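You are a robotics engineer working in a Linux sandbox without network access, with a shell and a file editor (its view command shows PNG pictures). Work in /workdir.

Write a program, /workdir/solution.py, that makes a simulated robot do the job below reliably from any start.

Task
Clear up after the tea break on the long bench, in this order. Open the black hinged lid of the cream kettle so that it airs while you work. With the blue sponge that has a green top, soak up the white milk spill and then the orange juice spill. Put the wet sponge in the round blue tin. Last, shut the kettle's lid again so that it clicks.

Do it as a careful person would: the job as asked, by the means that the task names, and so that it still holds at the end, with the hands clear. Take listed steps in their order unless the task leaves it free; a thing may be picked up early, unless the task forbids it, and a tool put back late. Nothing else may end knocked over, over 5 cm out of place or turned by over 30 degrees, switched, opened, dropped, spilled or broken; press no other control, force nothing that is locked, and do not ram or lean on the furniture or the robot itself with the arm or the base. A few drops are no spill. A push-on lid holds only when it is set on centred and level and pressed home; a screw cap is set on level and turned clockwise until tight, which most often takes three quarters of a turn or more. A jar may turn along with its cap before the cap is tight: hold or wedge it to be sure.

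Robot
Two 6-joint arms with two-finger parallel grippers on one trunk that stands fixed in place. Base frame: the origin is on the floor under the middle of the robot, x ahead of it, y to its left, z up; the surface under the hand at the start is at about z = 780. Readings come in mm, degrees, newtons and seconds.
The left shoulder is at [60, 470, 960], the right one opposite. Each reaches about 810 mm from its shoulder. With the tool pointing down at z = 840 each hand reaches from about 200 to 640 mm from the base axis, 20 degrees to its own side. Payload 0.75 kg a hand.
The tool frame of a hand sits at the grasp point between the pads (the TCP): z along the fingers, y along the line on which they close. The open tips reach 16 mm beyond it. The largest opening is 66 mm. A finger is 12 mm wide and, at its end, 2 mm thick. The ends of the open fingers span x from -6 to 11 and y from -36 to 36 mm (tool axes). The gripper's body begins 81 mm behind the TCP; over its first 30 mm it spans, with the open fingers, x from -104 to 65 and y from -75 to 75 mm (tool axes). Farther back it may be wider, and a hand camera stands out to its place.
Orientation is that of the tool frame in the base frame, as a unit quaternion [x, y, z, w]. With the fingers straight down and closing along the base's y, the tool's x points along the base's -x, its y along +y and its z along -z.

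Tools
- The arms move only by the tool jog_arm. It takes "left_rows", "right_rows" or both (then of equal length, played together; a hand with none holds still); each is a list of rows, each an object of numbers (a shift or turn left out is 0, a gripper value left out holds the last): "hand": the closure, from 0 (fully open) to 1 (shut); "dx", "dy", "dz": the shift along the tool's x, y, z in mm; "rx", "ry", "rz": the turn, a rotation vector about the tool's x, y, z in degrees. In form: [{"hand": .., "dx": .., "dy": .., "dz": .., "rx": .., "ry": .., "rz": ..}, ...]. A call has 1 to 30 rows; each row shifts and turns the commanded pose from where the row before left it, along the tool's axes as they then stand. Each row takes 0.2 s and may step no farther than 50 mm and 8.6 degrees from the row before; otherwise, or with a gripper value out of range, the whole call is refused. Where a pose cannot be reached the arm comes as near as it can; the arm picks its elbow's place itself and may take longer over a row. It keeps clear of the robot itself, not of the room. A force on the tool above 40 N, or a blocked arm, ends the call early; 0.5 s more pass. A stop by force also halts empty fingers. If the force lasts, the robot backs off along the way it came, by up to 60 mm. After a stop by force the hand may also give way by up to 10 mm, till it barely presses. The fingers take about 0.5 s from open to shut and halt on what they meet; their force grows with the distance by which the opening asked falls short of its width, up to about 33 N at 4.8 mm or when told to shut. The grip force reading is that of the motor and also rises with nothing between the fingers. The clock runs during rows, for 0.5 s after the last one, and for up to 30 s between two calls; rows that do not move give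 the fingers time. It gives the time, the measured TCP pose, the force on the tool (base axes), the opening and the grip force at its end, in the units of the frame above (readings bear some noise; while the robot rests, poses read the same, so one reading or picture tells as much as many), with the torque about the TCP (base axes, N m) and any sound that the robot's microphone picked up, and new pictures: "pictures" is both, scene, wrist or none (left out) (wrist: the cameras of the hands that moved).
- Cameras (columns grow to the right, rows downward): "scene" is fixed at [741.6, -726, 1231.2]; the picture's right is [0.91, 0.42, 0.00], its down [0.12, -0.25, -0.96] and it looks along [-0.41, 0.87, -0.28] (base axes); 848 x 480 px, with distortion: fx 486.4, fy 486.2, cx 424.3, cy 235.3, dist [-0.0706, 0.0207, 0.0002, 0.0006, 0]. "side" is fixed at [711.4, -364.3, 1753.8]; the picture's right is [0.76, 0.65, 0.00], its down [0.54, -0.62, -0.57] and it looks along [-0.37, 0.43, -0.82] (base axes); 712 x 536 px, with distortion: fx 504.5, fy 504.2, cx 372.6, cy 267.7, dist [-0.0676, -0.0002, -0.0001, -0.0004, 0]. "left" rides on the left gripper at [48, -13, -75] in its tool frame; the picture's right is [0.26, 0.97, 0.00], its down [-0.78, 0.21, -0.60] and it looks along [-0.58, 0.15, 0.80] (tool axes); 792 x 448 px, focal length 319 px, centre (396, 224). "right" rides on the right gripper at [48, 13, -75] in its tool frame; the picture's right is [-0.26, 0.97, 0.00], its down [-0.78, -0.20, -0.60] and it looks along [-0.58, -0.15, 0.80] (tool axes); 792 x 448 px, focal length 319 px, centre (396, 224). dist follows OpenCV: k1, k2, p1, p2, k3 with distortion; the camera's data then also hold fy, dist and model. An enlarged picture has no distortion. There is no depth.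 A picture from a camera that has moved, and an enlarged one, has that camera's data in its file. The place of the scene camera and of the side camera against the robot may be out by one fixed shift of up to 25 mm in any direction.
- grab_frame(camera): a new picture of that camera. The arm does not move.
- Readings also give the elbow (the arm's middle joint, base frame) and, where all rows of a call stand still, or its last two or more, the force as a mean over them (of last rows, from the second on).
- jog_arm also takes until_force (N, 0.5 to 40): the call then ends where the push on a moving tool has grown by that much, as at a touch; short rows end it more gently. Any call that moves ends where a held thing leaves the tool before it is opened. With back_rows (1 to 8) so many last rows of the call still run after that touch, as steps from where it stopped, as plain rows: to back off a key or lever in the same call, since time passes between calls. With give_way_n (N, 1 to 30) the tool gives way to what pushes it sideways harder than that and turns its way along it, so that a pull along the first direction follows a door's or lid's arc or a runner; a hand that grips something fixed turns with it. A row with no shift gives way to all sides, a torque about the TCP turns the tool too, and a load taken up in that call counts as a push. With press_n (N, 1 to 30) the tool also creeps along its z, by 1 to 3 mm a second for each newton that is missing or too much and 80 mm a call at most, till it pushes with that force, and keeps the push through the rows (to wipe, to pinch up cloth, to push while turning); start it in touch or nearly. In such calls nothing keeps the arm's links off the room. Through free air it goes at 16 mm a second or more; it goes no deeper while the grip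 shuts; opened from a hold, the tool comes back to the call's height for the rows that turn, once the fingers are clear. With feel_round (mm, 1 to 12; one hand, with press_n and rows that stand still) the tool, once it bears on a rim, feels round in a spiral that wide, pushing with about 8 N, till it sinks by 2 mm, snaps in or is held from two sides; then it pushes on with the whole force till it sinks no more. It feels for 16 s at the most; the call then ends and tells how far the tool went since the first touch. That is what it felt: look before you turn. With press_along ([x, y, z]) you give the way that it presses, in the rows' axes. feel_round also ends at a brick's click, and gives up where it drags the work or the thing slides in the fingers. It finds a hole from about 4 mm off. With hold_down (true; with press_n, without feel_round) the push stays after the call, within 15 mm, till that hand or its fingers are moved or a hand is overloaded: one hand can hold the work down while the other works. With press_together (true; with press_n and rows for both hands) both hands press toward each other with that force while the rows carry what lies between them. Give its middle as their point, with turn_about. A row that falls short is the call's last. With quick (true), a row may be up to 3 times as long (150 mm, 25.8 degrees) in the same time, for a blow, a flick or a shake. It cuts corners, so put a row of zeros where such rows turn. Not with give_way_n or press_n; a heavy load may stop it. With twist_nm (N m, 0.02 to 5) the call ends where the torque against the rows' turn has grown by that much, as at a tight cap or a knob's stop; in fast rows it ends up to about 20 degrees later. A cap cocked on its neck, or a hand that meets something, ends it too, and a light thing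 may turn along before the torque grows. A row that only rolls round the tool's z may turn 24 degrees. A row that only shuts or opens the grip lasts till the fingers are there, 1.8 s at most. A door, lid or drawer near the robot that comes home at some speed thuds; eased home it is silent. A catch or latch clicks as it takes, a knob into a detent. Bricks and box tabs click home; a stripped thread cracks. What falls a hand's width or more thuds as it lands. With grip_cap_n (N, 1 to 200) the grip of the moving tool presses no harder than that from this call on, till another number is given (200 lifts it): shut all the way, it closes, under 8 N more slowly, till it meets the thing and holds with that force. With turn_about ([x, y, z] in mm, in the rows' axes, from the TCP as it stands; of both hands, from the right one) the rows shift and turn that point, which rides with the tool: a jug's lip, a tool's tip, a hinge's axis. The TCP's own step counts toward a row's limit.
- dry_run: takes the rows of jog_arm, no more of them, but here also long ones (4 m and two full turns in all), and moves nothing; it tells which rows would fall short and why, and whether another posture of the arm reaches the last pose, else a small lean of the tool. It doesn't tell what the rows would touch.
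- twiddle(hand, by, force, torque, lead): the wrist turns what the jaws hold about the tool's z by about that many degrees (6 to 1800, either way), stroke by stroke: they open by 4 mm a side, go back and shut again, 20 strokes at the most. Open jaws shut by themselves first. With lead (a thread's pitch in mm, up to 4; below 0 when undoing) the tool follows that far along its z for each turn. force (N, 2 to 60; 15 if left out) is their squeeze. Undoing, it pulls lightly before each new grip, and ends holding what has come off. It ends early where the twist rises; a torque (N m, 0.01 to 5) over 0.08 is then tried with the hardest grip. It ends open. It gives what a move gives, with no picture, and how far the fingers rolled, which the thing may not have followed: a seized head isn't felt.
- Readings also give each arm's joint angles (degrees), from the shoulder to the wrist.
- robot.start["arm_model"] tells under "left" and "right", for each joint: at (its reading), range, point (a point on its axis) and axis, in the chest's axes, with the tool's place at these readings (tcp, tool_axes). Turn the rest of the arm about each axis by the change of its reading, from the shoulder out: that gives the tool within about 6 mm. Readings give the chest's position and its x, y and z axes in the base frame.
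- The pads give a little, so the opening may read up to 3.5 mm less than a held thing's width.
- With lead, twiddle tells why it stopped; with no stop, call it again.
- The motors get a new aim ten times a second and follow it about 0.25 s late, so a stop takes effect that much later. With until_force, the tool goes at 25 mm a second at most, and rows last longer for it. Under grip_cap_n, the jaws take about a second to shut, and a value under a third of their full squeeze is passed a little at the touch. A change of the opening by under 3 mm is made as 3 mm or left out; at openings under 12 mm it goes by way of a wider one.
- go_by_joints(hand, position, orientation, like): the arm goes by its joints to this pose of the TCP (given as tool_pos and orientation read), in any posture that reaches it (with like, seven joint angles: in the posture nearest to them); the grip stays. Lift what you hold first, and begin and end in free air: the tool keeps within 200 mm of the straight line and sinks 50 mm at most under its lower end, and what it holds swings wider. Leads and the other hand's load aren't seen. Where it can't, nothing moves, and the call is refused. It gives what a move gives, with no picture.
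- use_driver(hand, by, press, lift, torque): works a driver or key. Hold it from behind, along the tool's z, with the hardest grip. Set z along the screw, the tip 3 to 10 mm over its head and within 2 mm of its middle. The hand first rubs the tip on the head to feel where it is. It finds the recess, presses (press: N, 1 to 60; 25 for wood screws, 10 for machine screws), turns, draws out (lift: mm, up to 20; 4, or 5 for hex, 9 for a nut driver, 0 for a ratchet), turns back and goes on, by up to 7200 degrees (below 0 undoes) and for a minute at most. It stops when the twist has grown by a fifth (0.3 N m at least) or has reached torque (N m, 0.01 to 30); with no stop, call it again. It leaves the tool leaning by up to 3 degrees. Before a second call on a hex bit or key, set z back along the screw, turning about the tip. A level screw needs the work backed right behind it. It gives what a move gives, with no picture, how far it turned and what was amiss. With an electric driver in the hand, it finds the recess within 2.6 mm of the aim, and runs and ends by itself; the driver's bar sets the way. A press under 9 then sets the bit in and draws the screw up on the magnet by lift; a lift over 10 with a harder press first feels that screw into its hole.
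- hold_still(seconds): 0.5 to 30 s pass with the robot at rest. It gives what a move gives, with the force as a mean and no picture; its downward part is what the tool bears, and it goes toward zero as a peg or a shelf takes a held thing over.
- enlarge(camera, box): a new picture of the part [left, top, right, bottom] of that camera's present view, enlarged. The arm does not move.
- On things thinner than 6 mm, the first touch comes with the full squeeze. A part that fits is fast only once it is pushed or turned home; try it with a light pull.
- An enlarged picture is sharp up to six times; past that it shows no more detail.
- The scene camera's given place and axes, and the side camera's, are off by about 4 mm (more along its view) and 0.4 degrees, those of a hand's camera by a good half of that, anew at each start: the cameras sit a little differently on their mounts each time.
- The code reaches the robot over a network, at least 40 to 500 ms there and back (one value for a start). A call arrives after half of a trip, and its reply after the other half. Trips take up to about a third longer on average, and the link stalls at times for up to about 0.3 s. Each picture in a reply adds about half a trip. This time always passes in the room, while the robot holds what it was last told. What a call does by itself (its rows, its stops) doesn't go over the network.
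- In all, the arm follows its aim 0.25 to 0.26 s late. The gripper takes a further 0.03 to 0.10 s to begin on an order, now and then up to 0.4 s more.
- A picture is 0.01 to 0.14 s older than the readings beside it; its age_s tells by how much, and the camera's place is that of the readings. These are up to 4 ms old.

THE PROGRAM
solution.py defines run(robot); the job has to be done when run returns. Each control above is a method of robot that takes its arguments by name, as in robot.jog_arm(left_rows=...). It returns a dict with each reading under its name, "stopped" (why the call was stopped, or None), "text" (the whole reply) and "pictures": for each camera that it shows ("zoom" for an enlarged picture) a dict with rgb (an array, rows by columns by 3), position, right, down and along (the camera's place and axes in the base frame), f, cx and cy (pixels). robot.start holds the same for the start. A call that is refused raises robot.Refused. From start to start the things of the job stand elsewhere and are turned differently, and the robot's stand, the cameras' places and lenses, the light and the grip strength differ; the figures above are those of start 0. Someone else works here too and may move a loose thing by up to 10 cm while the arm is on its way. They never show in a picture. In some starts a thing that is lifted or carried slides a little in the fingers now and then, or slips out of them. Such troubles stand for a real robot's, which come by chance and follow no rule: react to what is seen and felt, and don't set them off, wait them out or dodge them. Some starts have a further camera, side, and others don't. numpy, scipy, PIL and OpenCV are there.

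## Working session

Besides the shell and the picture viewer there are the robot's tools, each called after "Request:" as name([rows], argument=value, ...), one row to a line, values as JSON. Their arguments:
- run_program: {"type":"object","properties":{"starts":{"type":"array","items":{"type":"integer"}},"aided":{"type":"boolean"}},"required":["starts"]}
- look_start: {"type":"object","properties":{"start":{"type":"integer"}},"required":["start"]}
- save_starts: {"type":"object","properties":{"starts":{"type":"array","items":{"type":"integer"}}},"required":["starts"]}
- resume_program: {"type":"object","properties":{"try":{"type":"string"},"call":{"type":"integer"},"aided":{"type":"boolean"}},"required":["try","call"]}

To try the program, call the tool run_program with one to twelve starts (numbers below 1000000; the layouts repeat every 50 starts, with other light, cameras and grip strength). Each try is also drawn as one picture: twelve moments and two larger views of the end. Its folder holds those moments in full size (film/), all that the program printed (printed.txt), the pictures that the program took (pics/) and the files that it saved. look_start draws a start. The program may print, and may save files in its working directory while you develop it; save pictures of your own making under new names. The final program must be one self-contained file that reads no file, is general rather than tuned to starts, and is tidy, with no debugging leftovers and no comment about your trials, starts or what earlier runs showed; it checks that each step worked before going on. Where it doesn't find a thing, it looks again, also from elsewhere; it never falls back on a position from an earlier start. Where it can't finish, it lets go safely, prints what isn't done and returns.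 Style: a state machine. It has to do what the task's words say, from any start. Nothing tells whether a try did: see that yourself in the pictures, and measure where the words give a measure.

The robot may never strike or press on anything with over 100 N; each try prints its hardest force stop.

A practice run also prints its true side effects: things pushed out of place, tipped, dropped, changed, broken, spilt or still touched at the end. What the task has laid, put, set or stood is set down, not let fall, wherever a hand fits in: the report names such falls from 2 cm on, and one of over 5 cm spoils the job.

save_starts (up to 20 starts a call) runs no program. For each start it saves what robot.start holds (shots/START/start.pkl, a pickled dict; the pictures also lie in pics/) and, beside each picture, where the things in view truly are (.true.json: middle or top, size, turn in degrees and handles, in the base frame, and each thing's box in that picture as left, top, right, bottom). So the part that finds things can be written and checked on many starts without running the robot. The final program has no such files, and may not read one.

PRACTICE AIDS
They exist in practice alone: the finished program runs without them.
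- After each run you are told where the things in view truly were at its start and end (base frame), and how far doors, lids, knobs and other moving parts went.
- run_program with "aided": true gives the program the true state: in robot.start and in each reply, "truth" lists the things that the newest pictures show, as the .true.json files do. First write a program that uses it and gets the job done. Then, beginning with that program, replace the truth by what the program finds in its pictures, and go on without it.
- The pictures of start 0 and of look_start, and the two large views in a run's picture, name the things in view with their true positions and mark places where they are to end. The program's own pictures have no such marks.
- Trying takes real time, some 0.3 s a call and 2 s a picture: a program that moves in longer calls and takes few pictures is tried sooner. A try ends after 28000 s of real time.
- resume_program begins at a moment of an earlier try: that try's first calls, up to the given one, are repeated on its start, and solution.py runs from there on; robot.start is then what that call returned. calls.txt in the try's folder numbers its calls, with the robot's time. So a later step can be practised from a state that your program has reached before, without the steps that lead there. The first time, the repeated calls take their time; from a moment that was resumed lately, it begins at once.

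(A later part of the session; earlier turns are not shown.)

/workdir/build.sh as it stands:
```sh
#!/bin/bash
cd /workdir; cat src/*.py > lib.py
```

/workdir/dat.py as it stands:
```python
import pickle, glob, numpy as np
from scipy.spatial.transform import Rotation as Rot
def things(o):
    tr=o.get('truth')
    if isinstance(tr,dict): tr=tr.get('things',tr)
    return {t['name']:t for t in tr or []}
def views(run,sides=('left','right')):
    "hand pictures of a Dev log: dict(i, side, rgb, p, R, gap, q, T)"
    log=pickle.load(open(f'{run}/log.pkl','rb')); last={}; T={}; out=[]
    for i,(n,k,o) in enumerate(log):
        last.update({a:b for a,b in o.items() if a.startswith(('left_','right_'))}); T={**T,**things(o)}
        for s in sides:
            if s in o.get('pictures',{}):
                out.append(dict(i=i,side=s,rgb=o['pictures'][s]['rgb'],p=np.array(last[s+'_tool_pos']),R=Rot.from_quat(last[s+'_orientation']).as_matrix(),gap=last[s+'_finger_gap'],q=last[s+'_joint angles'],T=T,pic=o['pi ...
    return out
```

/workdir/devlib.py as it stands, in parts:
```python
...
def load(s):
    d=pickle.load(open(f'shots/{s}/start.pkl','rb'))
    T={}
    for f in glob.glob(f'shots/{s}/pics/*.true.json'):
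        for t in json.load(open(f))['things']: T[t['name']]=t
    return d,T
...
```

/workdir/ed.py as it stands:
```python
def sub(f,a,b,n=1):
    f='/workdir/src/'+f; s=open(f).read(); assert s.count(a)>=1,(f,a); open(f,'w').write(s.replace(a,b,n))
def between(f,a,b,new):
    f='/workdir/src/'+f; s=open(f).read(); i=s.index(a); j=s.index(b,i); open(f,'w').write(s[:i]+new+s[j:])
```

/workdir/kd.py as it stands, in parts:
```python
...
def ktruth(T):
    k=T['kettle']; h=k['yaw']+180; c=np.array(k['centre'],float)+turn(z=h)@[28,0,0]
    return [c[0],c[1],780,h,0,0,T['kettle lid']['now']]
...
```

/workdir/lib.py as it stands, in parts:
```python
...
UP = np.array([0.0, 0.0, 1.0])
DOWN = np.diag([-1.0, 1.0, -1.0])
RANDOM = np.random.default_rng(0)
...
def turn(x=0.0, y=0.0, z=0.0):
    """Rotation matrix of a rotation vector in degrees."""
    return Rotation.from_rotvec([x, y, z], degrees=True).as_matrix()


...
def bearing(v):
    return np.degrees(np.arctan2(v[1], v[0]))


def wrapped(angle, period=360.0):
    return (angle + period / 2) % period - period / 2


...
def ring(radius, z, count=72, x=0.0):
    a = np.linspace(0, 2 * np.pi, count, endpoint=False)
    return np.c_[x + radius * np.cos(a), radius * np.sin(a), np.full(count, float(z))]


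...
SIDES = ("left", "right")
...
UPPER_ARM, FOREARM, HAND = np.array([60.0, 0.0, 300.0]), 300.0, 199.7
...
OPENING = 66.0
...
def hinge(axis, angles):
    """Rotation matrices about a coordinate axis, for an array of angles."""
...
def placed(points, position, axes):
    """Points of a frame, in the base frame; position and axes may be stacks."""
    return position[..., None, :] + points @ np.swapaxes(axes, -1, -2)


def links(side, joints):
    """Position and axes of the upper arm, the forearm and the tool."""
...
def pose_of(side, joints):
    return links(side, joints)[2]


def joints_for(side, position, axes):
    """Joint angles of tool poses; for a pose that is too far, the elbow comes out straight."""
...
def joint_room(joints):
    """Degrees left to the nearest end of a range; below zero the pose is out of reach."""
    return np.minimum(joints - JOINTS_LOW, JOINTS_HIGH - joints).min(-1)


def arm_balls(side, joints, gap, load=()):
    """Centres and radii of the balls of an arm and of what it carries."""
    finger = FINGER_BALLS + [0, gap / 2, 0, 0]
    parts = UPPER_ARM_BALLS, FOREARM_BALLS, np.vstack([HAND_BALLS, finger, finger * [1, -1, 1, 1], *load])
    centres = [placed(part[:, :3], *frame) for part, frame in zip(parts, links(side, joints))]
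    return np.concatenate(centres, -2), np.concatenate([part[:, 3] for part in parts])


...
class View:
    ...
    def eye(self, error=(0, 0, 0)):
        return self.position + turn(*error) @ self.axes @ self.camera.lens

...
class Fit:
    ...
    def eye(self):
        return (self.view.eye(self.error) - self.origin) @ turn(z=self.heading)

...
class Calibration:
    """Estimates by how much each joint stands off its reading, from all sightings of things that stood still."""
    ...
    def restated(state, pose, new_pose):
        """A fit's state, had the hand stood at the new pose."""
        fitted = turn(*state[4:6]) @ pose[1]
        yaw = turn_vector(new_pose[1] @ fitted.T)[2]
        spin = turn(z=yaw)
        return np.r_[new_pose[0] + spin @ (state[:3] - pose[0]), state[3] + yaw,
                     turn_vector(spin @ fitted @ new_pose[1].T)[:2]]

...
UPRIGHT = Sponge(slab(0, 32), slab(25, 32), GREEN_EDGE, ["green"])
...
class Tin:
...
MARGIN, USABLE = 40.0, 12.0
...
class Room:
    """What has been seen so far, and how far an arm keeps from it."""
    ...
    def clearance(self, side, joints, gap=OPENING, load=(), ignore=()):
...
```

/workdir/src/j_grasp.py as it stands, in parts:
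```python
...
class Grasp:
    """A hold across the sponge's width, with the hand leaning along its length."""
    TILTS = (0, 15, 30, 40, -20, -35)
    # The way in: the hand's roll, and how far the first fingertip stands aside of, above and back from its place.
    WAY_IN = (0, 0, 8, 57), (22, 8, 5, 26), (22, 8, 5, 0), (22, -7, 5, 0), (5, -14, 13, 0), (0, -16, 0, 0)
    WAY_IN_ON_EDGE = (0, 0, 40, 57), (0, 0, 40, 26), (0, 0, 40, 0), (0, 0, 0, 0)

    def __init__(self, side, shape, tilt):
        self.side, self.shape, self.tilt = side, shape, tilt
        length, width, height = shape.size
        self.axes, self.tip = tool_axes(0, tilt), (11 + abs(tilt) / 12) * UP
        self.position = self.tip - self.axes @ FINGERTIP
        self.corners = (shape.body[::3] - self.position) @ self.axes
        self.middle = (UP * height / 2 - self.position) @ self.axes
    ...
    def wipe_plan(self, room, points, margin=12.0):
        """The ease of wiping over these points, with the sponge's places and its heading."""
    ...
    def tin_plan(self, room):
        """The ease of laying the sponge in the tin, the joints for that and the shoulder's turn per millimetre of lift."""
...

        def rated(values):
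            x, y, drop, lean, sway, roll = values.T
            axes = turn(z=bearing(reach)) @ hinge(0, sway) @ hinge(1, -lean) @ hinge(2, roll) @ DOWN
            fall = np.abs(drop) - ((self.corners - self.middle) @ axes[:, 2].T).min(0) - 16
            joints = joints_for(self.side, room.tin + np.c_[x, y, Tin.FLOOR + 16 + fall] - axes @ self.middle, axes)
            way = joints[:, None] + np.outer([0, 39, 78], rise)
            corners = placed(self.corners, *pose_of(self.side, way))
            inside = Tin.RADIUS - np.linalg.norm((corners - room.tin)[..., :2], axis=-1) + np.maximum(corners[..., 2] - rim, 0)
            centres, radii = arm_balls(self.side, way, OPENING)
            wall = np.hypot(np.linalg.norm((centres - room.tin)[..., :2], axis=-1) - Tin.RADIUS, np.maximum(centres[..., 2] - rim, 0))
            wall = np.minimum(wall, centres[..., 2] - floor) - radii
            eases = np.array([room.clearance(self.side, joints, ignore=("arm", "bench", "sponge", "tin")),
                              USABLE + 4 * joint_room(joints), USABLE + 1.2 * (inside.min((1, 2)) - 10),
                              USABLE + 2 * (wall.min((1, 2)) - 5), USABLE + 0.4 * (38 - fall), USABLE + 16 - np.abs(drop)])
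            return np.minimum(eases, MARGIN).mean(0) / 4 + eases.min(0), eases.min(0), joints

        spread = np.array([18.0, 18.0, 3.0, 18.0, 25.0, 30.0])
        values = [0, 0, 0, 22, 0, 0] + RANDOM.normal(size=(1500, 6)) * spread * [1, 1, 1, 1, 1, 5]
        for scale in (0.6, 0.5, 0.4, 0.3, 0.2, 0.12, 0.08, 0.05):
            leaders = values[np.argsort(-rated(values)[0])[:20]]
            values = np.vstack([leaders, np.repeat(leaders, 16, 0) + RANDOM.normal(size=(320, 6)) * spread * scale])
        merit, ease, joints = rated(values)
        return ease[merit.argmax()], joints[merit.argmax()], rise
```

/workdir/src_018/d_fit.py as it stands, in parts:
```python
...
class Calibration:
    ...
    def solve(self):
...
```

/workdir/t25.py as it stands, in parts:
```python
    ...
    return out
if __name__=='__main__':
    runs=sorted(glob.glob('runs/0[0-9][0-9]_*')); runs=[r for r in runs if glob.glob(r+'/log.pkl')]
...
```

```bash
cd /workdir; cat runs/034_*/drops.txt | sort -s -k1,1 | sed 's/ t / /; s/66.00 //'
```

```text
L l -35 15 1.20 65.90 open 0 up 0
L l 15 15 1.40 65.50 open 0 up 0
L l -20 15 1.30 65.60 open 0 up 34 shut0 41 press 0
L l 0 16 1.20 open 0 up 0
L l -35 15 1.30 65.80 open 0 up 0
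L l -20 14 1.40 65.50 open 0 up 0
L l 0 17 1.80 open 0 up 25 press 0
L l 0 17 2.20 open 0 up 0
L l -35 12 1.80 65.80 open 0 up 0
L l -35 12 1.00 65.90 open 0 up 20 shut0 0
L l 40 19 1.80 open 0 up 0
L l 0 14 1.80 open 0 up 0
L l 40 19 1.00 open 0 up 20 shut0 48 press 35 press 17 shut0 17
L l 30 NOTUP 37 1.00 65.70 open 17 up 17 shut8 17 shut8 17 shut8 17 press 17
L l 40 NOTUP 37 1.00 open 17 up 17 press 17 press 17 shut8 17 press 17
L l -35 NOTUP 35 1.00 open 17 up 17 press 17 shut7 17 press 17 shut7 17
L l 0 NOTUP 36 1.00 open 17 up 17 shut8 17 press 17 press 17 shut8 17
L l 15 NOTUP 34 1.00 open 17 up 17 shut8 17 press 17 shut8 17 shut8 17
L l -35 15 1.70 open 0 up 0
L l -20 20 2.30 open 0 up 10 shut0 0
L l -35 20 1.70 65.50 open 0 up 0
L l -35 20 1.80 open 6 up 38 shut0 0
L l -20 18 2.10 65.50 open 0 up 0
L l 40 19 1.70 open 0 up 0
M l -20 3 1.40 open 0 up 31 press 0
M l -35 1 1.30 65.60 open 0 up 42 shut7 0
M l -35 1 1.50 open 0 up 0
M l 0 2 1.80 65.80 open 0 up 0
M l -20 1 1.40 65.70 open 0 up 0
M l -20 1 1.40 65.50 open 0 up 0
M l 15 2 1.20 open 0 up 0
M l 15 1 1.40 65.80 open 0 up 0
M l -20 2 1.40 open 0 up 32 press 0
M l -35 1 1.00 open 0 up 41 press 40 press 45 shut6 0
M l -20 2 1.40 open 0 up 0
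M l -35 1 1.00 open 0 up 41 press 40 press 39 shut6 0
M l -20 1 1.00 65.70 open 0 up 23 press 38 press 40 shut5 0
M l -20 NOTUP 24 1.00 65.40 open 17 up 17 shut7 17 shut7 17 shut8 17 press 17
M l 0 NOTUP 22 1.00 65.70 open 17 up 17 press 17 press 17 shut7 17 press 17
M l 40 NOTUP 24 0.90 open 17 up 17 press 17 shut7 17 shut7 17 shut7 17
M l 15 NOTUP 22 1.00 open 17 up 17 press 17 shut7 17 press 17 press 17
M l 30 NOTUP 19 1.00 open 17 up 17 shut9 17 press 17 press 17 shut7 17
M l -35 4 2.10 65.80 open 0 up 0
M l 0 7 2.10 open 0 up 0
M l 40 2 1.80 open 0 up 0
M l 30 6 1.70 open 0 up 0
M l -35 3 1.80 open 0 up 0
M l -20 4 2.10 open 0 up 0
N l 40 29 1.40 open 0 up 0
N l -20 23 1.40 open 0 up 0
N l 0 26 1.30 65.70 open 0 up 0
N l -35 23 1.60 65.70 open 0 up 0
N l -20 23 1.40 open 0 up 0
N l 40 29 1.30 65.50 open 0 up 0
N l 15 24 0.80 65.80 open 0 up 0
N l -20 28 1.80 open 0 up 0
N l -35 21 1.00 open 0 up 0
N l -20 28 1.00 65.90 open 0 up 0
N l -35 21 1.80 open 0 up 0
N l 0 26 1.80 open 0 up 0
N l 15 NOTUP 41 1.20 open 17 up 17 shut9 17 press 17 press 17 press 17
N l 40 NOTUP 43 0.90 open 17 up 17 press 17 press 17 shut8 17 press 17
N l 40 NOTUP 45 1.00 open 17 up 17 press 17 shut7 17 press 17 shut7 17
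N l 30 NOTUP 40 1.40 65.70 open 17 up 17 shut7 17 shut7 17 press 17 shut7 17
N l 30 NOTUP 45 1.00 open 17 up 17 press 17 shut8 17 press 17 press 17
N l 40 NOTUP 43 1.00 open 17 up 17 press 17 shut8 17 press 17 press 17
N l -20 32 2.10 65.80 open 0 up 0
N l -20 28 2.10 65.80 open 0 up 0
N l 40 29 1.70 65.80 open 0 up 0
N l -35 28 2.00 open 0 up 0
N l 40 28 1.70 open 0 up 0
N l 40 26 1.80 open 0 up 0
P l 40 8 1.50 open 0 up 0
P l -35 1 1.30 open 0 up 16
P l -20 1 1.40 open 0 up 0
P l -35 5 1.50 65.80 open 0 up 0
P l -20 1 1.40 open 0 up 30 shut0 0
P l -35 1 1.30 open 2 up 0
P l 40 8 1.00 open 0 up 0
P l -20 1 1.40 65.80 open 0 up 0
P l -35 7 1.80 open 0 up 0
P l -35 2 1.00 65.90 open 0 up 0
P l 30 7 1.80 65.80 open 0 up 17 shut0 0
P l -35 1 0.90 open 0 up 0
P l -35 1 1.00 open 0 up 0
P l 40 NOTUP 23 1.00 open 17 up 17 press 17 press 17 shut8 17 shut7 17
P l 40 NOTUP 22 1.00 open 17 up 17 shut8 17 press 17 shut7 17 press 17
P l 40 NOTUP 22 0.90 65.70 open 17 up 17 press 17 shut8 17 shut8 17 press 17
P l 0 NOTUP 21 0.90 open 17 up 17 press 17 press 17 shut8 17 shut9 17
P l 15 NOTUP 20 1.40 open 17 up 17 press 17 shut7 17 press 17 press 17
P l 40 6 1.70 65.50 open 0 up 0
P l 30 4 1.70 65.50 open 0 up 0
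P l -35 2 1.60 open 0 up 0
P l -35 4 1.80 open 0 up 0
P l -20 4 1.70 open 0 up 0
P l -20 2 2.10 open 0 up 0
```

```bash
cd /workdir; cat > t30.py <<'EOF'
from lib import *
import pickle,sys
from collections import defaultdict
np.set_printoptions(precision=2,suppress=True,linewidth=200)
D=pickle.load(open('sight.pkl','rb'))
def torques(side,q):
    (ps,U),(pe,F),(pt,T)=links(side,q)
    pw=pe+FOREARM*F[:,2]
    masses=[(ps+U@[20,0,200],0.8,1),(pe+150*F[:,2],0.9,2),(pt+T@[-8,0,-120],0.9,5)]
    ax=[UP,U[:,1],U[:,1],F[:,2],F@hinge(2,q[3])[:,1],T[:,2]]; pts=[ps,ps,pe,pw,pw,pw]
    return np.array([sum(m*9.81e-3*np.cross(p-pts[j],-UP)@ax[j] for p,m,l in masses if l>=j) for j in range(6)])
rows=[]
for d in D:
    if d['name']=='kettle' and d['dist']>520: continue
    side=d['side']; pose=pose_of(side,d['motors'])
    f=lambda dq: Calibration.restated(d['state'],pose,pose_of(side,d['motors']+dq))
    m=f(np.zeros(6))-np.r_[d['truth'][:4],0,0]; m[3]=wrapped(m[3],d['period'])
    J=np.stack([(f(0.5*e)-f(-0.5*e)) for e in np.eye(6)],1)
    if d['name']=='tin': J[3]=0; m[3]=0
    cov=4*np.linalg.inv(d['info'])[:6,:6]+np.diag(np.array([1,1,1,.7,.3,.3])**2)
    W=np.linalg.inv(np.linalg.cholesky(cov))
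    last=np.zeros(6)
    qs=d['before']+[d['motors']]
    for a,b in zip(qs,qs[1:]): last=np.where(np.abs(b-a)>0.4,np.sign(b-a),last)
    rows.append(dict(key=(d['run'],side),m=m,J=J,W=W,tau=torques(side,d['motors']),last=last,q=d['motors'],name=d['name'],dist=d['dist']))
pickle.dump(rows,open('rows.pkl','wb'))
print(len(rows)); print('tau sd',np.std([r['tau'] for r in rows],0),'mean',np.mean([r['tau'] for r in rows],0))
EOF
cat > t31.py <<'EOF'
import pickle,numpy as np
np.set_printoptions(precision=2,suppress=True,linewidth=200)
rows=pickle.load(open('rows.pkl','rb')); keys=sorted({r['key'] for r in rows})
def fit(glob,loc=None,ls=None,label=''):
    G=[glob(r) for r in rows]; ng=G[0].shape[1]; nl=6+(0 if loc is None else len(ls))
    A=np.zeros((6*len(rows),ng+nl*len(keys))); b=np.zeros(len(A))
    for i,r in enumerate(rows):
        k=ng+nl*keys.index(r['key']); A[6*i:6*i+6,:ng]=r['W']@r['J']@G[i]; A[6*i:6*i+6,k:k+6]=r['W']@r['J']; b[6*i:6*i+6]=-r['W']@r['m']
        if loc: A[6*i:6*i+6,k+6:k+nl]=r['W']@r['J']@loc(r)
    P=np.r_[np.full(ng,1e-3),np.tile(1/np.r_[1,1,1.2,2.5,2.5,2.5,[] if loc is None else ls]**2,len(keys))]; w=np.ones(len(b))
    for _ in range(4):
        H=A.T@(A*w[:,None])+np.diag(P); x=np.linalg.solve(H,A.T@(w*b)); e=A@x-b; w=np.repeat(1/np.sqrt(1+(e.reshape(-1,6)**2).mean(1)/2),6)
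    res=np.array([np.linalg.solve(r['W'],e[6*i:6*i+6]) for i,r in enumerate(rows)])
    print(label,'rms',np.sqrt((e**2).mean()).round(3),'med',np.median(np.abs(res),0)*1.48,'\n  glob',x[:ng],'\n  loc mean',x[ng:].reshape(-1,nl).mean(0),'sd',x[ng:].reshape(-1,nl).std(0))
    return x,res
I=np.eye(6)
if __name__=='__main__':
    fit(lambda r:I,label='const')
    fit(lambda r:np.c_[I,np.diag(r['tau'])],label='tau')
    fit(lambda r:np.c_[I,np.diag(r['last'])],label='last')
    fit(lambda r:np.c_[I,np.diag(r['tau']),np.diag(np.tanh(r['tau']/0.1)),np.diag(r['last'])],label='all')
    fit(lambda r:np.c_[I,np.diag(r['tau']),np.diag(np.radians(r['q']))],label='tau+gain')
    fit(lambda r:np.c_[I,np.diag(r['tau'])],lambda r:np.diag(np.radians(r['q'])),np.ones(6),label='local gain')
    fit(lambda r:np.c_[I,np.diag(r['tau'])],lambda r:np.diag(r['tau']),np.array([1,.2,.3,1,1,1]),label='local tau')
EOF
export OMP_NUM_THREADS=1; python t30.py; python t31.py
```

```text
1032
tau sd [0.   2.1  0.39 0.24 0.2  0.02] mean [ 0.    5.47  3.69 -0.06  0.03  0.  ]
const rms 1.474 med [3.06 3.28 2.11 0.4  0.66 0.94] 
  glob [-0.36 -0.11  0.45  0.46 -0.28  0.28] 
  loc mean [-0. -0.  0.  0. -0.  0.] sd [1.08 0.78 1.12 2.25 2.02 2.7 ]
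tau rms 1.466 med [3.05 3.22 2.18 0.39 0.66 0.96] 
  glob [-0.37  0.    0.46  0.46 -0.25  0.29  0.   -0.01 -0.02 -0.18 -0.35 -3.81] 
  loc mean [-0.  0.  0.  0. -0.  0.] sd [1.08 0.8  1.14 2.25 2.02 2.69]
last rms 1.473 med [3.1  3.31 2.13 0.38 0.66 0.94] 
  glob [-0.36 -0.11  0.46  0.46 -0.29  0.27  0.03 -0.02 -0.02 -0.    0.    0.02] 
  loc mean [-0. -0.  0.  0. -0.  0.] sd [1.08 0.78 1.11 2.25 2.02 2.7 ]
all rms 1.458 med [3.11 3.2  2.19 0.38 0.67 0.95] 
  glob [-0.36 -0.64  0.23  0.45 -0.25  0.3   0.   -0.01 -0.01  0.06  0.09  2.62  0.    0.67  0.23 -0.09 -0.13 -0.69  0.03 -0.02 -0.03 -0.02 -0.01  0.03] 
  loc mean [-0. -0.  0.  0. -0.  0.] sd [1.08 0.8  1.14 2.24 2.02 2.7 ]
tau+gain rms 1.455 med [3.11 3.2  2.21 0.38 0.7  0.94] 
  glob [-0.37 -0.03  0.52  0.49 -0.14  0.28  0.    0.   -0.02 -2.06 -0.45 -3.7   0.05 -0.09 -0.05 -1.04 -0.05  0.03] 
  loc mean [-0. -0.  0.  0. -0.  0.] sd [1.08 0.81 1.15 2.25 2.01 2.69]
local gain rms 1.291 med [2.79 2.7  2.07 0.46 0.67 0.9 ] 
  glob [-0.34  0.2   1.02  0.5  -0.02  0.23  0.   -0.03 -0.14 -1.21 -0.33 -3.8 ] 
  loc mean [-0.    0.    0.    0.   -0.    0.    0.04  0.1  -0.1  -0.43 -0.12  0.06] sd [0.89 0.9  1.18 2.26 2.02 2.62 0.56 0.52 0.29 0.57 0.37 0.23]
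local tau rms 1.359 med [2.81 3.02 2.09 0.4  0.7  0.93] 
  glob [-0.41  0.02  0.92  0.48 -0.21  0.23  0.   -0.01 -0.15 -0.31 -0.42 -1.81] 
  loc mean [-0.  0.  0.  0. -0.  0.  0. -0. -0. -0. -0. -0.] sd [1.14 1.12 1.09 2.3  1.95 2.65 0.   0.08 0.21 0.84 0.52 0.19]
```

```bash
cd /workdir; for s in 1 4 5 6 8 10 11 15 16 19 20 37; do echo "== $s"; grep -E " (pick|gripped|residue|low|tin) " runs/032_start$s/notes.txt | sed 's/|.*//' | cut -d' ' -f3- | awk '/^pick/{p=$0;next} /^gripped/{g=p" "$0; next} /^residue/{r=$0;next} /^tin/{t=$0;next} /^low.*miss/{print g; print r; print t; print $0}' | cut -c1-170 | head -4; done
```

```text
== 1
pick left 15 310.97 -1 27.34  gripped 50.20 [-3.2 -3.3 3.3] 
residue 0 48.60 [-1.2 -3.6 3.1] 
tin [569.1 -71.7 780 ] [577 -79 822] 14.88 [-48.7 61.6 40 9.3 38.5 164.2] 
low [566 -77.3 780 ] miss [3.3 -2.2 9.5] aim [554.7 -68.3 840.5] [555 -76 840] 
== 4
pick right 0 57.59 1 40.00  gripped 48.80 [1.4 1.9 3.4] 
residue 0 49.00 [1.7 -3 0.9] 
tin [644.4 -128.7 780 ] [649 -141 822] 21.58 [32.6 59.8 39.6 -6.9 61.1 -162.3] 
low [645.7 -136.6 780 ] miss [1.9 1.8 6 ] aim [631.3 -140.5 820.2] [631 -141 815] 
== 5
pick left 0 91.04 -1 37.68  gripped 51.90 [-0.7 -7.9 1.2] 
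residue 0 51.90 [-4.7 4 -0.9] 
tin [568.3 -53.6 780 ] [575 -58 822] 17.56 [-43.2 63.2 36.3 -11.6 45.7 -160.8] 
low [566.7 -54.9 780 ] miss [0.4 -3.4 7.2] aim [558.5 -46.2 831.4] [567 -43 831] 
== 6
pick right 0 60.45 1 40.00  gripped 51.00 [-5.1 0.9 2.7] 
residue 0 48.70 [6.7 0.3 13.6] 
tin [558.3 -255 780 ] [563 -264 822] 26.30 [24.8 50.6 57.2 -4.4 74.1 -66.5] 
low [560.5 -257.1 780 ] miss [0.3 -2.2 -4.6] aim [567 -262 797.6] [568 -257 800] 
== 8
pick right 0 66.36 -1 39.51  gripped 53.30 [0.5 3 -2.6] 
residue 0 53.10 [2.9 -3.4 -1.9] 
tin [588.5 -211.9 780 ] [573 -204 822] 22.53 [30.4 43.4 71.1 -11.7 52.1 -141.5] 
low [578.4 -201.3 780 ] miss [-1.3 -0.8 0.2] aim [563.4 -199.7 811.8] [558 -202 811] 
== 10
pick right -20 200.20 1 40.00  gripped 45.90 [2.7 4.7 10.4] 
residue 0 50.80 [1 -2.7 2.1] 
tin [593.7 -161.4 780 ] [597 -167 822] 26.69 [32.8 48.9 62.6 -7.4 52.1 -156.2] 
low [594.2 -165 780 ] miss [3.2 1.9 10.3] aim [588.8 -160.5 811.7] [594 -162 801] 
== 11
pick right 15 404.81 1 40.00  gripped 26.00 [-4.9 -1.2 -6.2] 
residue 0 50.60 [-10.1 2.1 -3.2] 
tin [577.7 -283.8 780 ] [582 -288 822] 15.56 [10.9 40.7 81.6 43.9 48.4 -94.8] 
low [577.9 -283.5 780 ] miss [-0.1 -0.4 -0.6] aim [579.3 -265.3 828.5] [581 -264 837] 
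== 15
pick left 0 208.39 1 40.00  gripped 51.80 [-8.7 1.5 -0.4] 
residue 0 48.50 [-0.4 -4.2 0.9] 
tin [585.7 -93.7 780 ] [588 -98 822] 11.21 [-48.3 64.5 37.8 13.6 28.2 166.9] 
low [579.6 -96.7 780 ] miss [2.2 -0.7 10.9] aim [574.2 -80.5 851 ] [570 -81 853] 
== 16
pick left 0 92.65 -1 20.75  gripped 52.60 [0.5 -1.7 -0.2] 
residue 0 52.60 [-2.1 1.1 -0.4] 
tin [589 25 780] [593 17 822] 20.48 [-37.8 62.1 35.6 -7.8 58.9 -161.9] 
low [585.1 23 780 ] miss [1.5 -0.3 -0.7] aim [577.9 32.5 816.1] [580 34 817] 
== 19
pick right 0 46.55 1 40.00  gripped 50.70 [-2.6 5.8 4.7] 
residue 0 49.60 [1.9 -6.8 6.1] 
tin [588.3 -99.1 780 ] [587 -96 822] 14.50 [46 48.2 67.7 -47.4 44.5 -102.2] 
low [585.1 -96.5 780 ] miss [2.6 1.9 8.6] aim [575 -91.4 840.5] [577 -92 834] 
== 20
pick right 30 57.26 -1 40.00  gripped 51.50 [5.9 8.5 -3.3] 
residue 0 50.80 [-0.3 -0.4 3.6] 
tin [637.8 -100.4 780 ] [636 -104 822] 12.81 [20 60.6 44.9 50.6 57.1 98.9] 
low [635.9 -99.3 780 ] miss [0.6 0.2 8.2] aim [632.8 -110.9 844.2] [623 -106 847] 
== 37
pick left 40 9.07 -1 40.00  gripped 54.00 [6.1 -2.2 -6.4] 
residue 0 51.30 [7.7 -3.4 -5.6] 
tin [523.5 -86.8 780 ] [530 -92 822] 14.37 [-46.8 57.9 47.7 -21.2 34.9 -151.6] 
low [526.1 -93.7 780 ] miss [1.1 -1 6.9] aim [520.9 -90.3 839 ] [513 -90 837] 
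```

```bash
cd /workdir; cat t9.py; cat ed.py; ls shots | wc -l
```

```text
from kd import *
import time,sys
class A:
    def __init__(s,side): s.side=side; s.joints=np.array([0.,-20,85,0,115,0]); s.gap=66; s.load=()
    def balls(s): return arm_balls(s.side,s.joints,66)
for s in (0,0,4,6,11,12,14,16,17,21,21,28,28,30,36,38):
    d,T=load(s); room=Room({k:A(k) for k in SIDES}); room.kettle=np.array(ktruth(T)); room.kettle[6]=82; K=room.kettle[:3]
    room.tin=np.r_[T['biscuit tin']['centre'][:2],780.]; room.cabinet=K[:2]+[95,530]
    t=time.time(); r=f'{s}: '
    for side in SIDES:
        for n,o in(('m',(0,230,0)),('j',(105,380,0))):
            r+=f' {side[0]}{n}'+str([int(max(-1,Grasp(side,UPRIGHT,tl).wipe_plan(room,K+o+ring(46,0,20))[0])) for tl in Grasp.TILTS])
        r+=' T'+str([int(max(-1,Grasp(side,UPRIGHT,tl).tin_plan(room)[0])) for tl in Grasp.TILTS])
    print(r.replace(', ',' ').replace('-1 -1 -1 -1 -1 -1',''),f'{time.time()-t:.1f}')
def sub(f,a,b,n=1):
    f='/workdir/src/'+f; s=open(f).read(); assert s.count(a)>=1,(f,a); open(f,'w').write(s.replace(a,b,n))
def between(f,a,b,new):
    f='/workdir/src/'+f; s=open(f).read(); i=s.index(a); j=s.index(b,i); open(f,'w').write(s[:i]+new+s[j:])
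40
```

```bash
cd /workdir; export OMP_NUM_THREADS=1; cat > p1.py <<'EOF'
from ed import *
between('j_grasp.py','        def rated(values):','        for scale in','''        def rated(values):
            x, y, fall, lean, sway, roll = values.T
            axes = turn(z=bearing(reach)) @ hinge(0, sway) @ hinge(1, -lean) @ hinge(2, roll) @ DOWN
            joints = joints_for(self.side, room.tin + np.c_[x, y, Tin.FLOOR + self.shape.size[2] / 2 + fall] - axes @ self.middle, axes)
            way = joints[:, None] + np.outer([0, 39, 78], rise)
            corners = placed(self.corners, *pose_of(self.side, way))
            inside = Tin.RADIUS - np.linalg.norm((corners - room.tin)[..., :2], axis=-1) + np.maximum(corners[..., 2] - rim, 0)
            centres, radii = arm_balls(self.side, way, OPENING)
            wall = np.hypot(np.linalg.norm((centres - room.tin)[..., :2], axis=-1) - Tin.RADIUS, np.maximum(centres[..., 2] - rim, 0))
            wall = np.minimum(wall, centres[..., 2] - floor) - radii
            eases = np.array([room.clearance(self.side, joints, ignore=("arm", "bench", "sponge", "tin")),
                              USABLE + 4 * joint_room(joints), USABLE + 1.2 * (inside.min((1, 2)) - 10),
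                              USABLE + 2 * (wall.min((1, 2)) - 5), USABLE + 8 - np.abs(fall - self.FALL),
                              USABLE + corners[:, 0, :, 2].min(1) - floor - 6])
            return np.minimum(eases, MARGIN).mean(0) / 4 + eases.min(0), eases.min(0), joints

        spread = np.array([18.0, 18.0, 6.0, 18.0, 25.0, 30.0])
        values = [0, 0, 24, 22, 0, 0] + RANDOM.normal(size=(1500, 6)) * spread * [1, 1, 1, 1, 1, 5]
''')
sub('j_grasp.py','    TILTS = (0, 15, 30, 40, -20, -35)\n','''    TILTS = (0, 15, 30, 40, -20, -35)
    # The fingers open barely wider than the sponge and catch in its seam unless it has this far to slide out of them.
    FALL = 19.0
''')
EOF
PYTHONPATH=. python p1.py; ./build.sh; cat > t9.py <<'EOF'
from kd import *
import time,sys
from multiprocessing import Pool
class A:
    def __init__(s,side): s.side=side; s.joints=np.array([0.,-20,85,0,115,0]); s.gap=66; s.load=(); s.bumps=0
    def balls(s): return arm_balls(s.side,s.joints,66)
def one(s):
    d,T=load(s); room=Room({k:A(k) for k in SIDES}); room.kettle=np.array(ktruth(T)); room.kettle[6]=82; K=room.kettle[:3]
    room.tin=np.r_[T['biscuit tin']['centre'][:2],780.]; room.cabinet=K[:2]+[93,545]
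    r=f'{s} K{K[:2].astype(int)} T{room.tin[:2].astype(int)}'
    for side in SIDES:
        r+=f' |{side[0]} '
        for tl in Grasp.TILTS:
            g=Grasp(side,UPRIGHT,tl); w=[g.wipe_plan(room,K+o+ring(46,0,20))[0]>USABLE for o in((0,230,0),(105,380,0))]
            e=g.tin_plan(room)[0]
            r+='m'*int(w[0])+'j'*int(w[1])+(str(int(e)) if e>-3 else '.')+' '
    return r
print('\n'.join(Pool(2).map(one,range(40))))
EOF
python t9.py
```

```text
0 K[ 380 -254] T[ 645 -167] |l j. mj. mj. mj. mj. mj.  |r m9 m6 m6 m6 m11 12 
1 K[ 330 -254] T[577 -79] |l mj8 mj6 mj5 mj6 mj10 mj10  |r m12 m10 m7 j6 m14 15 
2 K[ 380 -303] T[ 615 -114] |l . j. mj-2 mj0 mj. mj-1  |r m16 m15 m17 mj17 m19 m19 
3 K[ 330 -303] T[590 -89] |l j4 mj5 mj4 mj4 mj3 mj5  |r m15 m16 mj15 mj16 m19 j19 
4 K[ 380 -304] T[ 649 -141] |l . j. mj. mj. mj. mj.  |r m12 m9 m6 mj6 m18 m19 
5 K[ 330 -154] T[575 -58] |l mj9 mj7 mj6 mj6 mj14 mj15  |r 14 m13 m13 14 m19 19 
6 K[ 330 -304] T[ 563 -264] |l j. mj. mj. mj. mj. mj.  |r m18 m17 mj16 mj16 m19 mj19 
7 K[ 330 -153] T[575 -21] |l mj13 mj9 mj6 mj6 mj18 mj19  |r 12 m7 m6 6 m15 14 
8 K[ 330 -304] T[ 573 -204] |l j. mj. mj. mj. mj. mj.  |r m19 m18 mj19 mj19 m19 j19 
9 K[ 330 -153] T[583 -22] |l mj12 mj8 mj6 mj6 mj18 mj19  |r 10 m8 m6 6 m13 15 
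10 K[ 330 -303] T[ 597 -167] |l j. mj. mj. mj. mj. mj.  |r m16 m15 mj15 mj15 m19 j19 
11 K[ 330 -304] T[ 582 -288] |l j. mj. mj. mj. mj. mj.  |r m17 m18 mj19 mj18 m19 mj18 
12 K[ 330 -254] T[ 543 -211] |l mj. mj. mj. mj. mj. mj.  |r m15 m16 m18 j18 m18 19 
13 K[ 330 -253] T[ 571 -159] |l mj. mj-2 mj-1 mj0 mj. mj-2  |r m13 m11 m11 j11 m14 15 
14 K[ 380 -403] T[ 636 -227] |l . . j. j. . j.  |r m19 mj19 mj19 mj19 mj19 mj19 
15 K[ 330 -254] T[588 -98] |l mj3 mj4 mj2 mj2 mj3 mj4  |r m11 m8 m9 j6 m12 12 
16 K[ 330 -153] T[593  17] |l mj12 mj13 mj13 mj14 mj19 mj19  |r 5 m6 m5 5 m6 6 
17 K[ 330 -303] T[ 585 -298] |l j. mj. mj. mj. mj. mj.  |r m18 m19 mj19 mj19 m19 mj17 
18 K[ 330 -254] T[ 570 -163] |l mj. mj. mj-2 mj-2 mj. mj.  |r m13 m11 m11 j11 m15 15 
19 K[ 330 -254] T[587 -96] |l mj4 mj5 mj4 mj4 mj-2 mj4  |r m11 m9 m6 j9 m12 13 
20 K[ 380 -204] T[ 636 -104] |l mj. mj-2 mj-2 mj. mj. mj.  |r 10 m7 m5 m6 m14 15 
21 K[ 380 -204] T[622 -26] |l mj9 mj7 mj5 mj6 mj11 mj11  |r 5 m6 m5 m6 m6 6 
22 K[ 380 -204] T[ 606 -103] |l mj. mj. mj0 mj0 mj. mj-1  |r 10 m7 m6 m6 m13 14 
23 K[ 330 -154] T[ 595 -111] |l mj. mj. mj1 mj1 mj0 mj0  |r 18 m19 m19 19 m19 19 
24 K[ 380 -204] T[ 617 -155] |l mj. mj. mj. mj. mj. mj.  |r 12 m14 m14 m14 m17 17 
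25 K[ 330 -304] T[ 572 -179] |l j. mj. mj. mj. mj. mj-2  |r m18 m19 mj19 mj19 m19 j19 
26 K[ 380 -203] T[ 613 -152] |l mj. mj. mj. mj. mj. mj.  |r 12 m14 m15 m14 m16 17 
27 K[ 380 -304] T[ 605 -241] |l . j. mj. mj. mj. mj.  |r m15 m12 m12 mj12 m19 m19 
28 K[ 430 -254] T[681 -94] |l . mj. mj. mj. mj. mj.  |r 9 m7 m5 m6 m9 m10 
29 K[ 330 -154] T[596 -54] |l mj9 mj6 mj6 mj6 mj10 mj12  |r 12 m9 m13 12 m18 17 
30 K[ 430 -353] T[ 682 -306] |l . . j. mj. . j.  |r m13 m9 m10 mj6 m18 mj19 
31 K[ 330 -254] T[ 584 -235] |l mj. mj. mj. mj. mj. mj.  |r m17 m19 m19 j19 m19 19 
32 K[ 380 -204] T[580 -14] |l mj12 mj8 mj13 mj10 mj19 mj19  |r 10 m9 m6 m6 m14 15 
33 K[ 380 -303] T[ 645 -217] |l . j. mj. mj. mj. mj.  |r m12 m8 m7 mj6 m13 m14 
34 K[ 330 -253] T[ 546 -136] |l mj3 mj2 mj0 mj4 mj0 mj0  |r m16 m14 m14 j13 m19 19 
35 K[ 330 -254] T[ 583 -135] |l mj. mj. mj-2 mj-1 mj. mj0  |r m12 m9 m8 j6 m14 14 
36 K[ 330 -254] T[544 -79] |l mj10 mj7 mj6 mj6 mj16 mj15  |r m15 m12 m13 12 m19 19 
37 K[ 330 -254] T[530 -92] |l mj11 mj7 mj6 mj6 mj15 mj16  |r m16 m16 m15 15 m19 19 
38 K[ 380 -303] T[ 642 -280] |l . j. mj. mj. mj. mj.  |r m11 m10 m10 mj8 m12 m12 
39 K[ 330 -253] T[ 584 -158] |l mj. mj. mj. mj. mj. mj.  |r m12 m9 m8 j6 m15 14 
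```

```bash
cd /workdir; export OMP_NUM_THREADS=1; sed -i "s/d\['dist'\]>520/d['dist']>1520/" t30.py; python t30.py >/dev/null; cat > t32.py <<'EOF'
from t31 import *
x,res=fit(lambda r:I)
for name in('kettle','sponge','tin'):
    for lo,hi in((0,200),(200,330),(330,430),(430,550),(550,700),(700,850),(850,1500)):
        k=[i for i,r in enumerate(rows) if r['name']==name and lo<=r['dist']<hi]
        if len(k)>3: print(name,lo,hi,len(k),'mean',res[k].mean(0).round(1),'sd',res[k].std(0).round(1),'max xy',np.abs(res[k][:,:2]).max().round())
EOF
python t32.py; grep -h "cal kettle l" runs/032_*/notes.txt | cut -d' ' -f6- | sed 's/|.*//' | tr '\n' ';'
```

```text
 rms 1.552 med [3.24 3.49 2.3  0.44 0.7  0.95] 
  glob [-0.35 -0.11  0.44  0.44 -0.28  0.29] 
  loc mean [-0. -0.  0.  0. -0.  0.] sd [1.08 0.78 1.1  2.26 2.01 2.69]
kettle 200 330 65 mean [-1.   1.8  0.1  1.2  0.2  0.6] sd [1.8 1.2 0.8 1.4 0.3 0.6] max xy 5.0
kettle 330 430 190 mean [ 0.1  0.7  0.5 -0.1 -0.1 -0.2] sd [2.  2.6 1.2 0.9 0.6 0.7] max xy 9.0
kettle 430 550 97 mean [ 2.3 -1.1 -0.8 -0.5 -0.4 -0.4] sd [5.4 6.2 4.7 1.8 1.  1.1] max xy 20.0
kettle 550 700 41 mean [ 3.6 -3.1  0.3 -0.8 -0.7 -0.3] sd [ 6.5 10.2  6.9  2.2  1.3  0.9] max xy 26.0
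kettle 700 850 10 mean [ 5.3 -6.2  3.5 -2.3 -0.5 -0.4] sd [11.1 23.3  4.6  4.2  1.   1.6] max xy 45.0
kettle 850 1500 7 mean [ 10.  -46.3   1.4  -4.8  -1.2  -0.4] sd [15.7 59.   4.5 11.6  0.8  1.2] max xy 183.0
sponge 0 200 246 mean [ 0.  -0.3  0.7  0.1  0.3 -0.3] sd [2.  2.5 1.8 0.4 1.6 1.6] max xy 9.0
sponge 330 430 27 mean [ 4.  -0.5  5.9  0.1 -0.2 -0.7] sd [13.5 10.9  3.7  0.6  2.1  2.6] max xy 37.0
sponge 430 550 112 mean [ 2.5 -3.1  4.   0.1 -0.5 -0.3] sd [13.2 10.6  3.9  0.6  1.6  2.1] max xy 56.0
sponge 550 700 32 mean [ 8.9 -0.7  1.6 -0.1  0.1 -1. ] sd [11.3  7.7  3.2  0.7  1.   1.7] max xy 32.0
tin 330 430 6 mean [ 1.2 -1.8  1.8 -0.   0.1 -0.2] sd [5.6 2.1 3.5 0.  0.3 0.5] max xy 9.0
tin 430 550 75 mean [-2.3 -2.8 -0.5  0.   0.1  0.4] sd [4.  5.5 2.9 0.  0.5 0.5] max xy 33.0
tin 550 700 161 mean [-2.4 -0.4 -0.8 -0.   0.2  0.3] sd [4.5 5.  3.2 0.  0.5 0.6] max xy 20.0
tin 700 850 33 mean [-3.8  6.5 -3.2  0.   0.5  0.2] sd [4.9 5.2 2.  0.  0.5 0.6] max xy 22.0
tin 850 1500 7 mean [ 2.   2.3 -2.8 -0.   0.3 -0.3] sd [11.7  9.4  0.8  0.   0.5  1.3] max xy 16.0
1.75 [25.8 -36.4] ;0.46 [15.5 3.9] ;2.47 [52.9 8.8] ;1.38 [30.5 7.6] ;0.20 [4.1 -4.3] ;7.92 [88.8 -20.6] ;2.19 [6.3 -32.4] ;4.44 [6.8 -69.3] ;1.52 [6.5 -16.8] ;4.22 [37.1 -85.5] ;2.97 [26.4 -22.5] ;
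```

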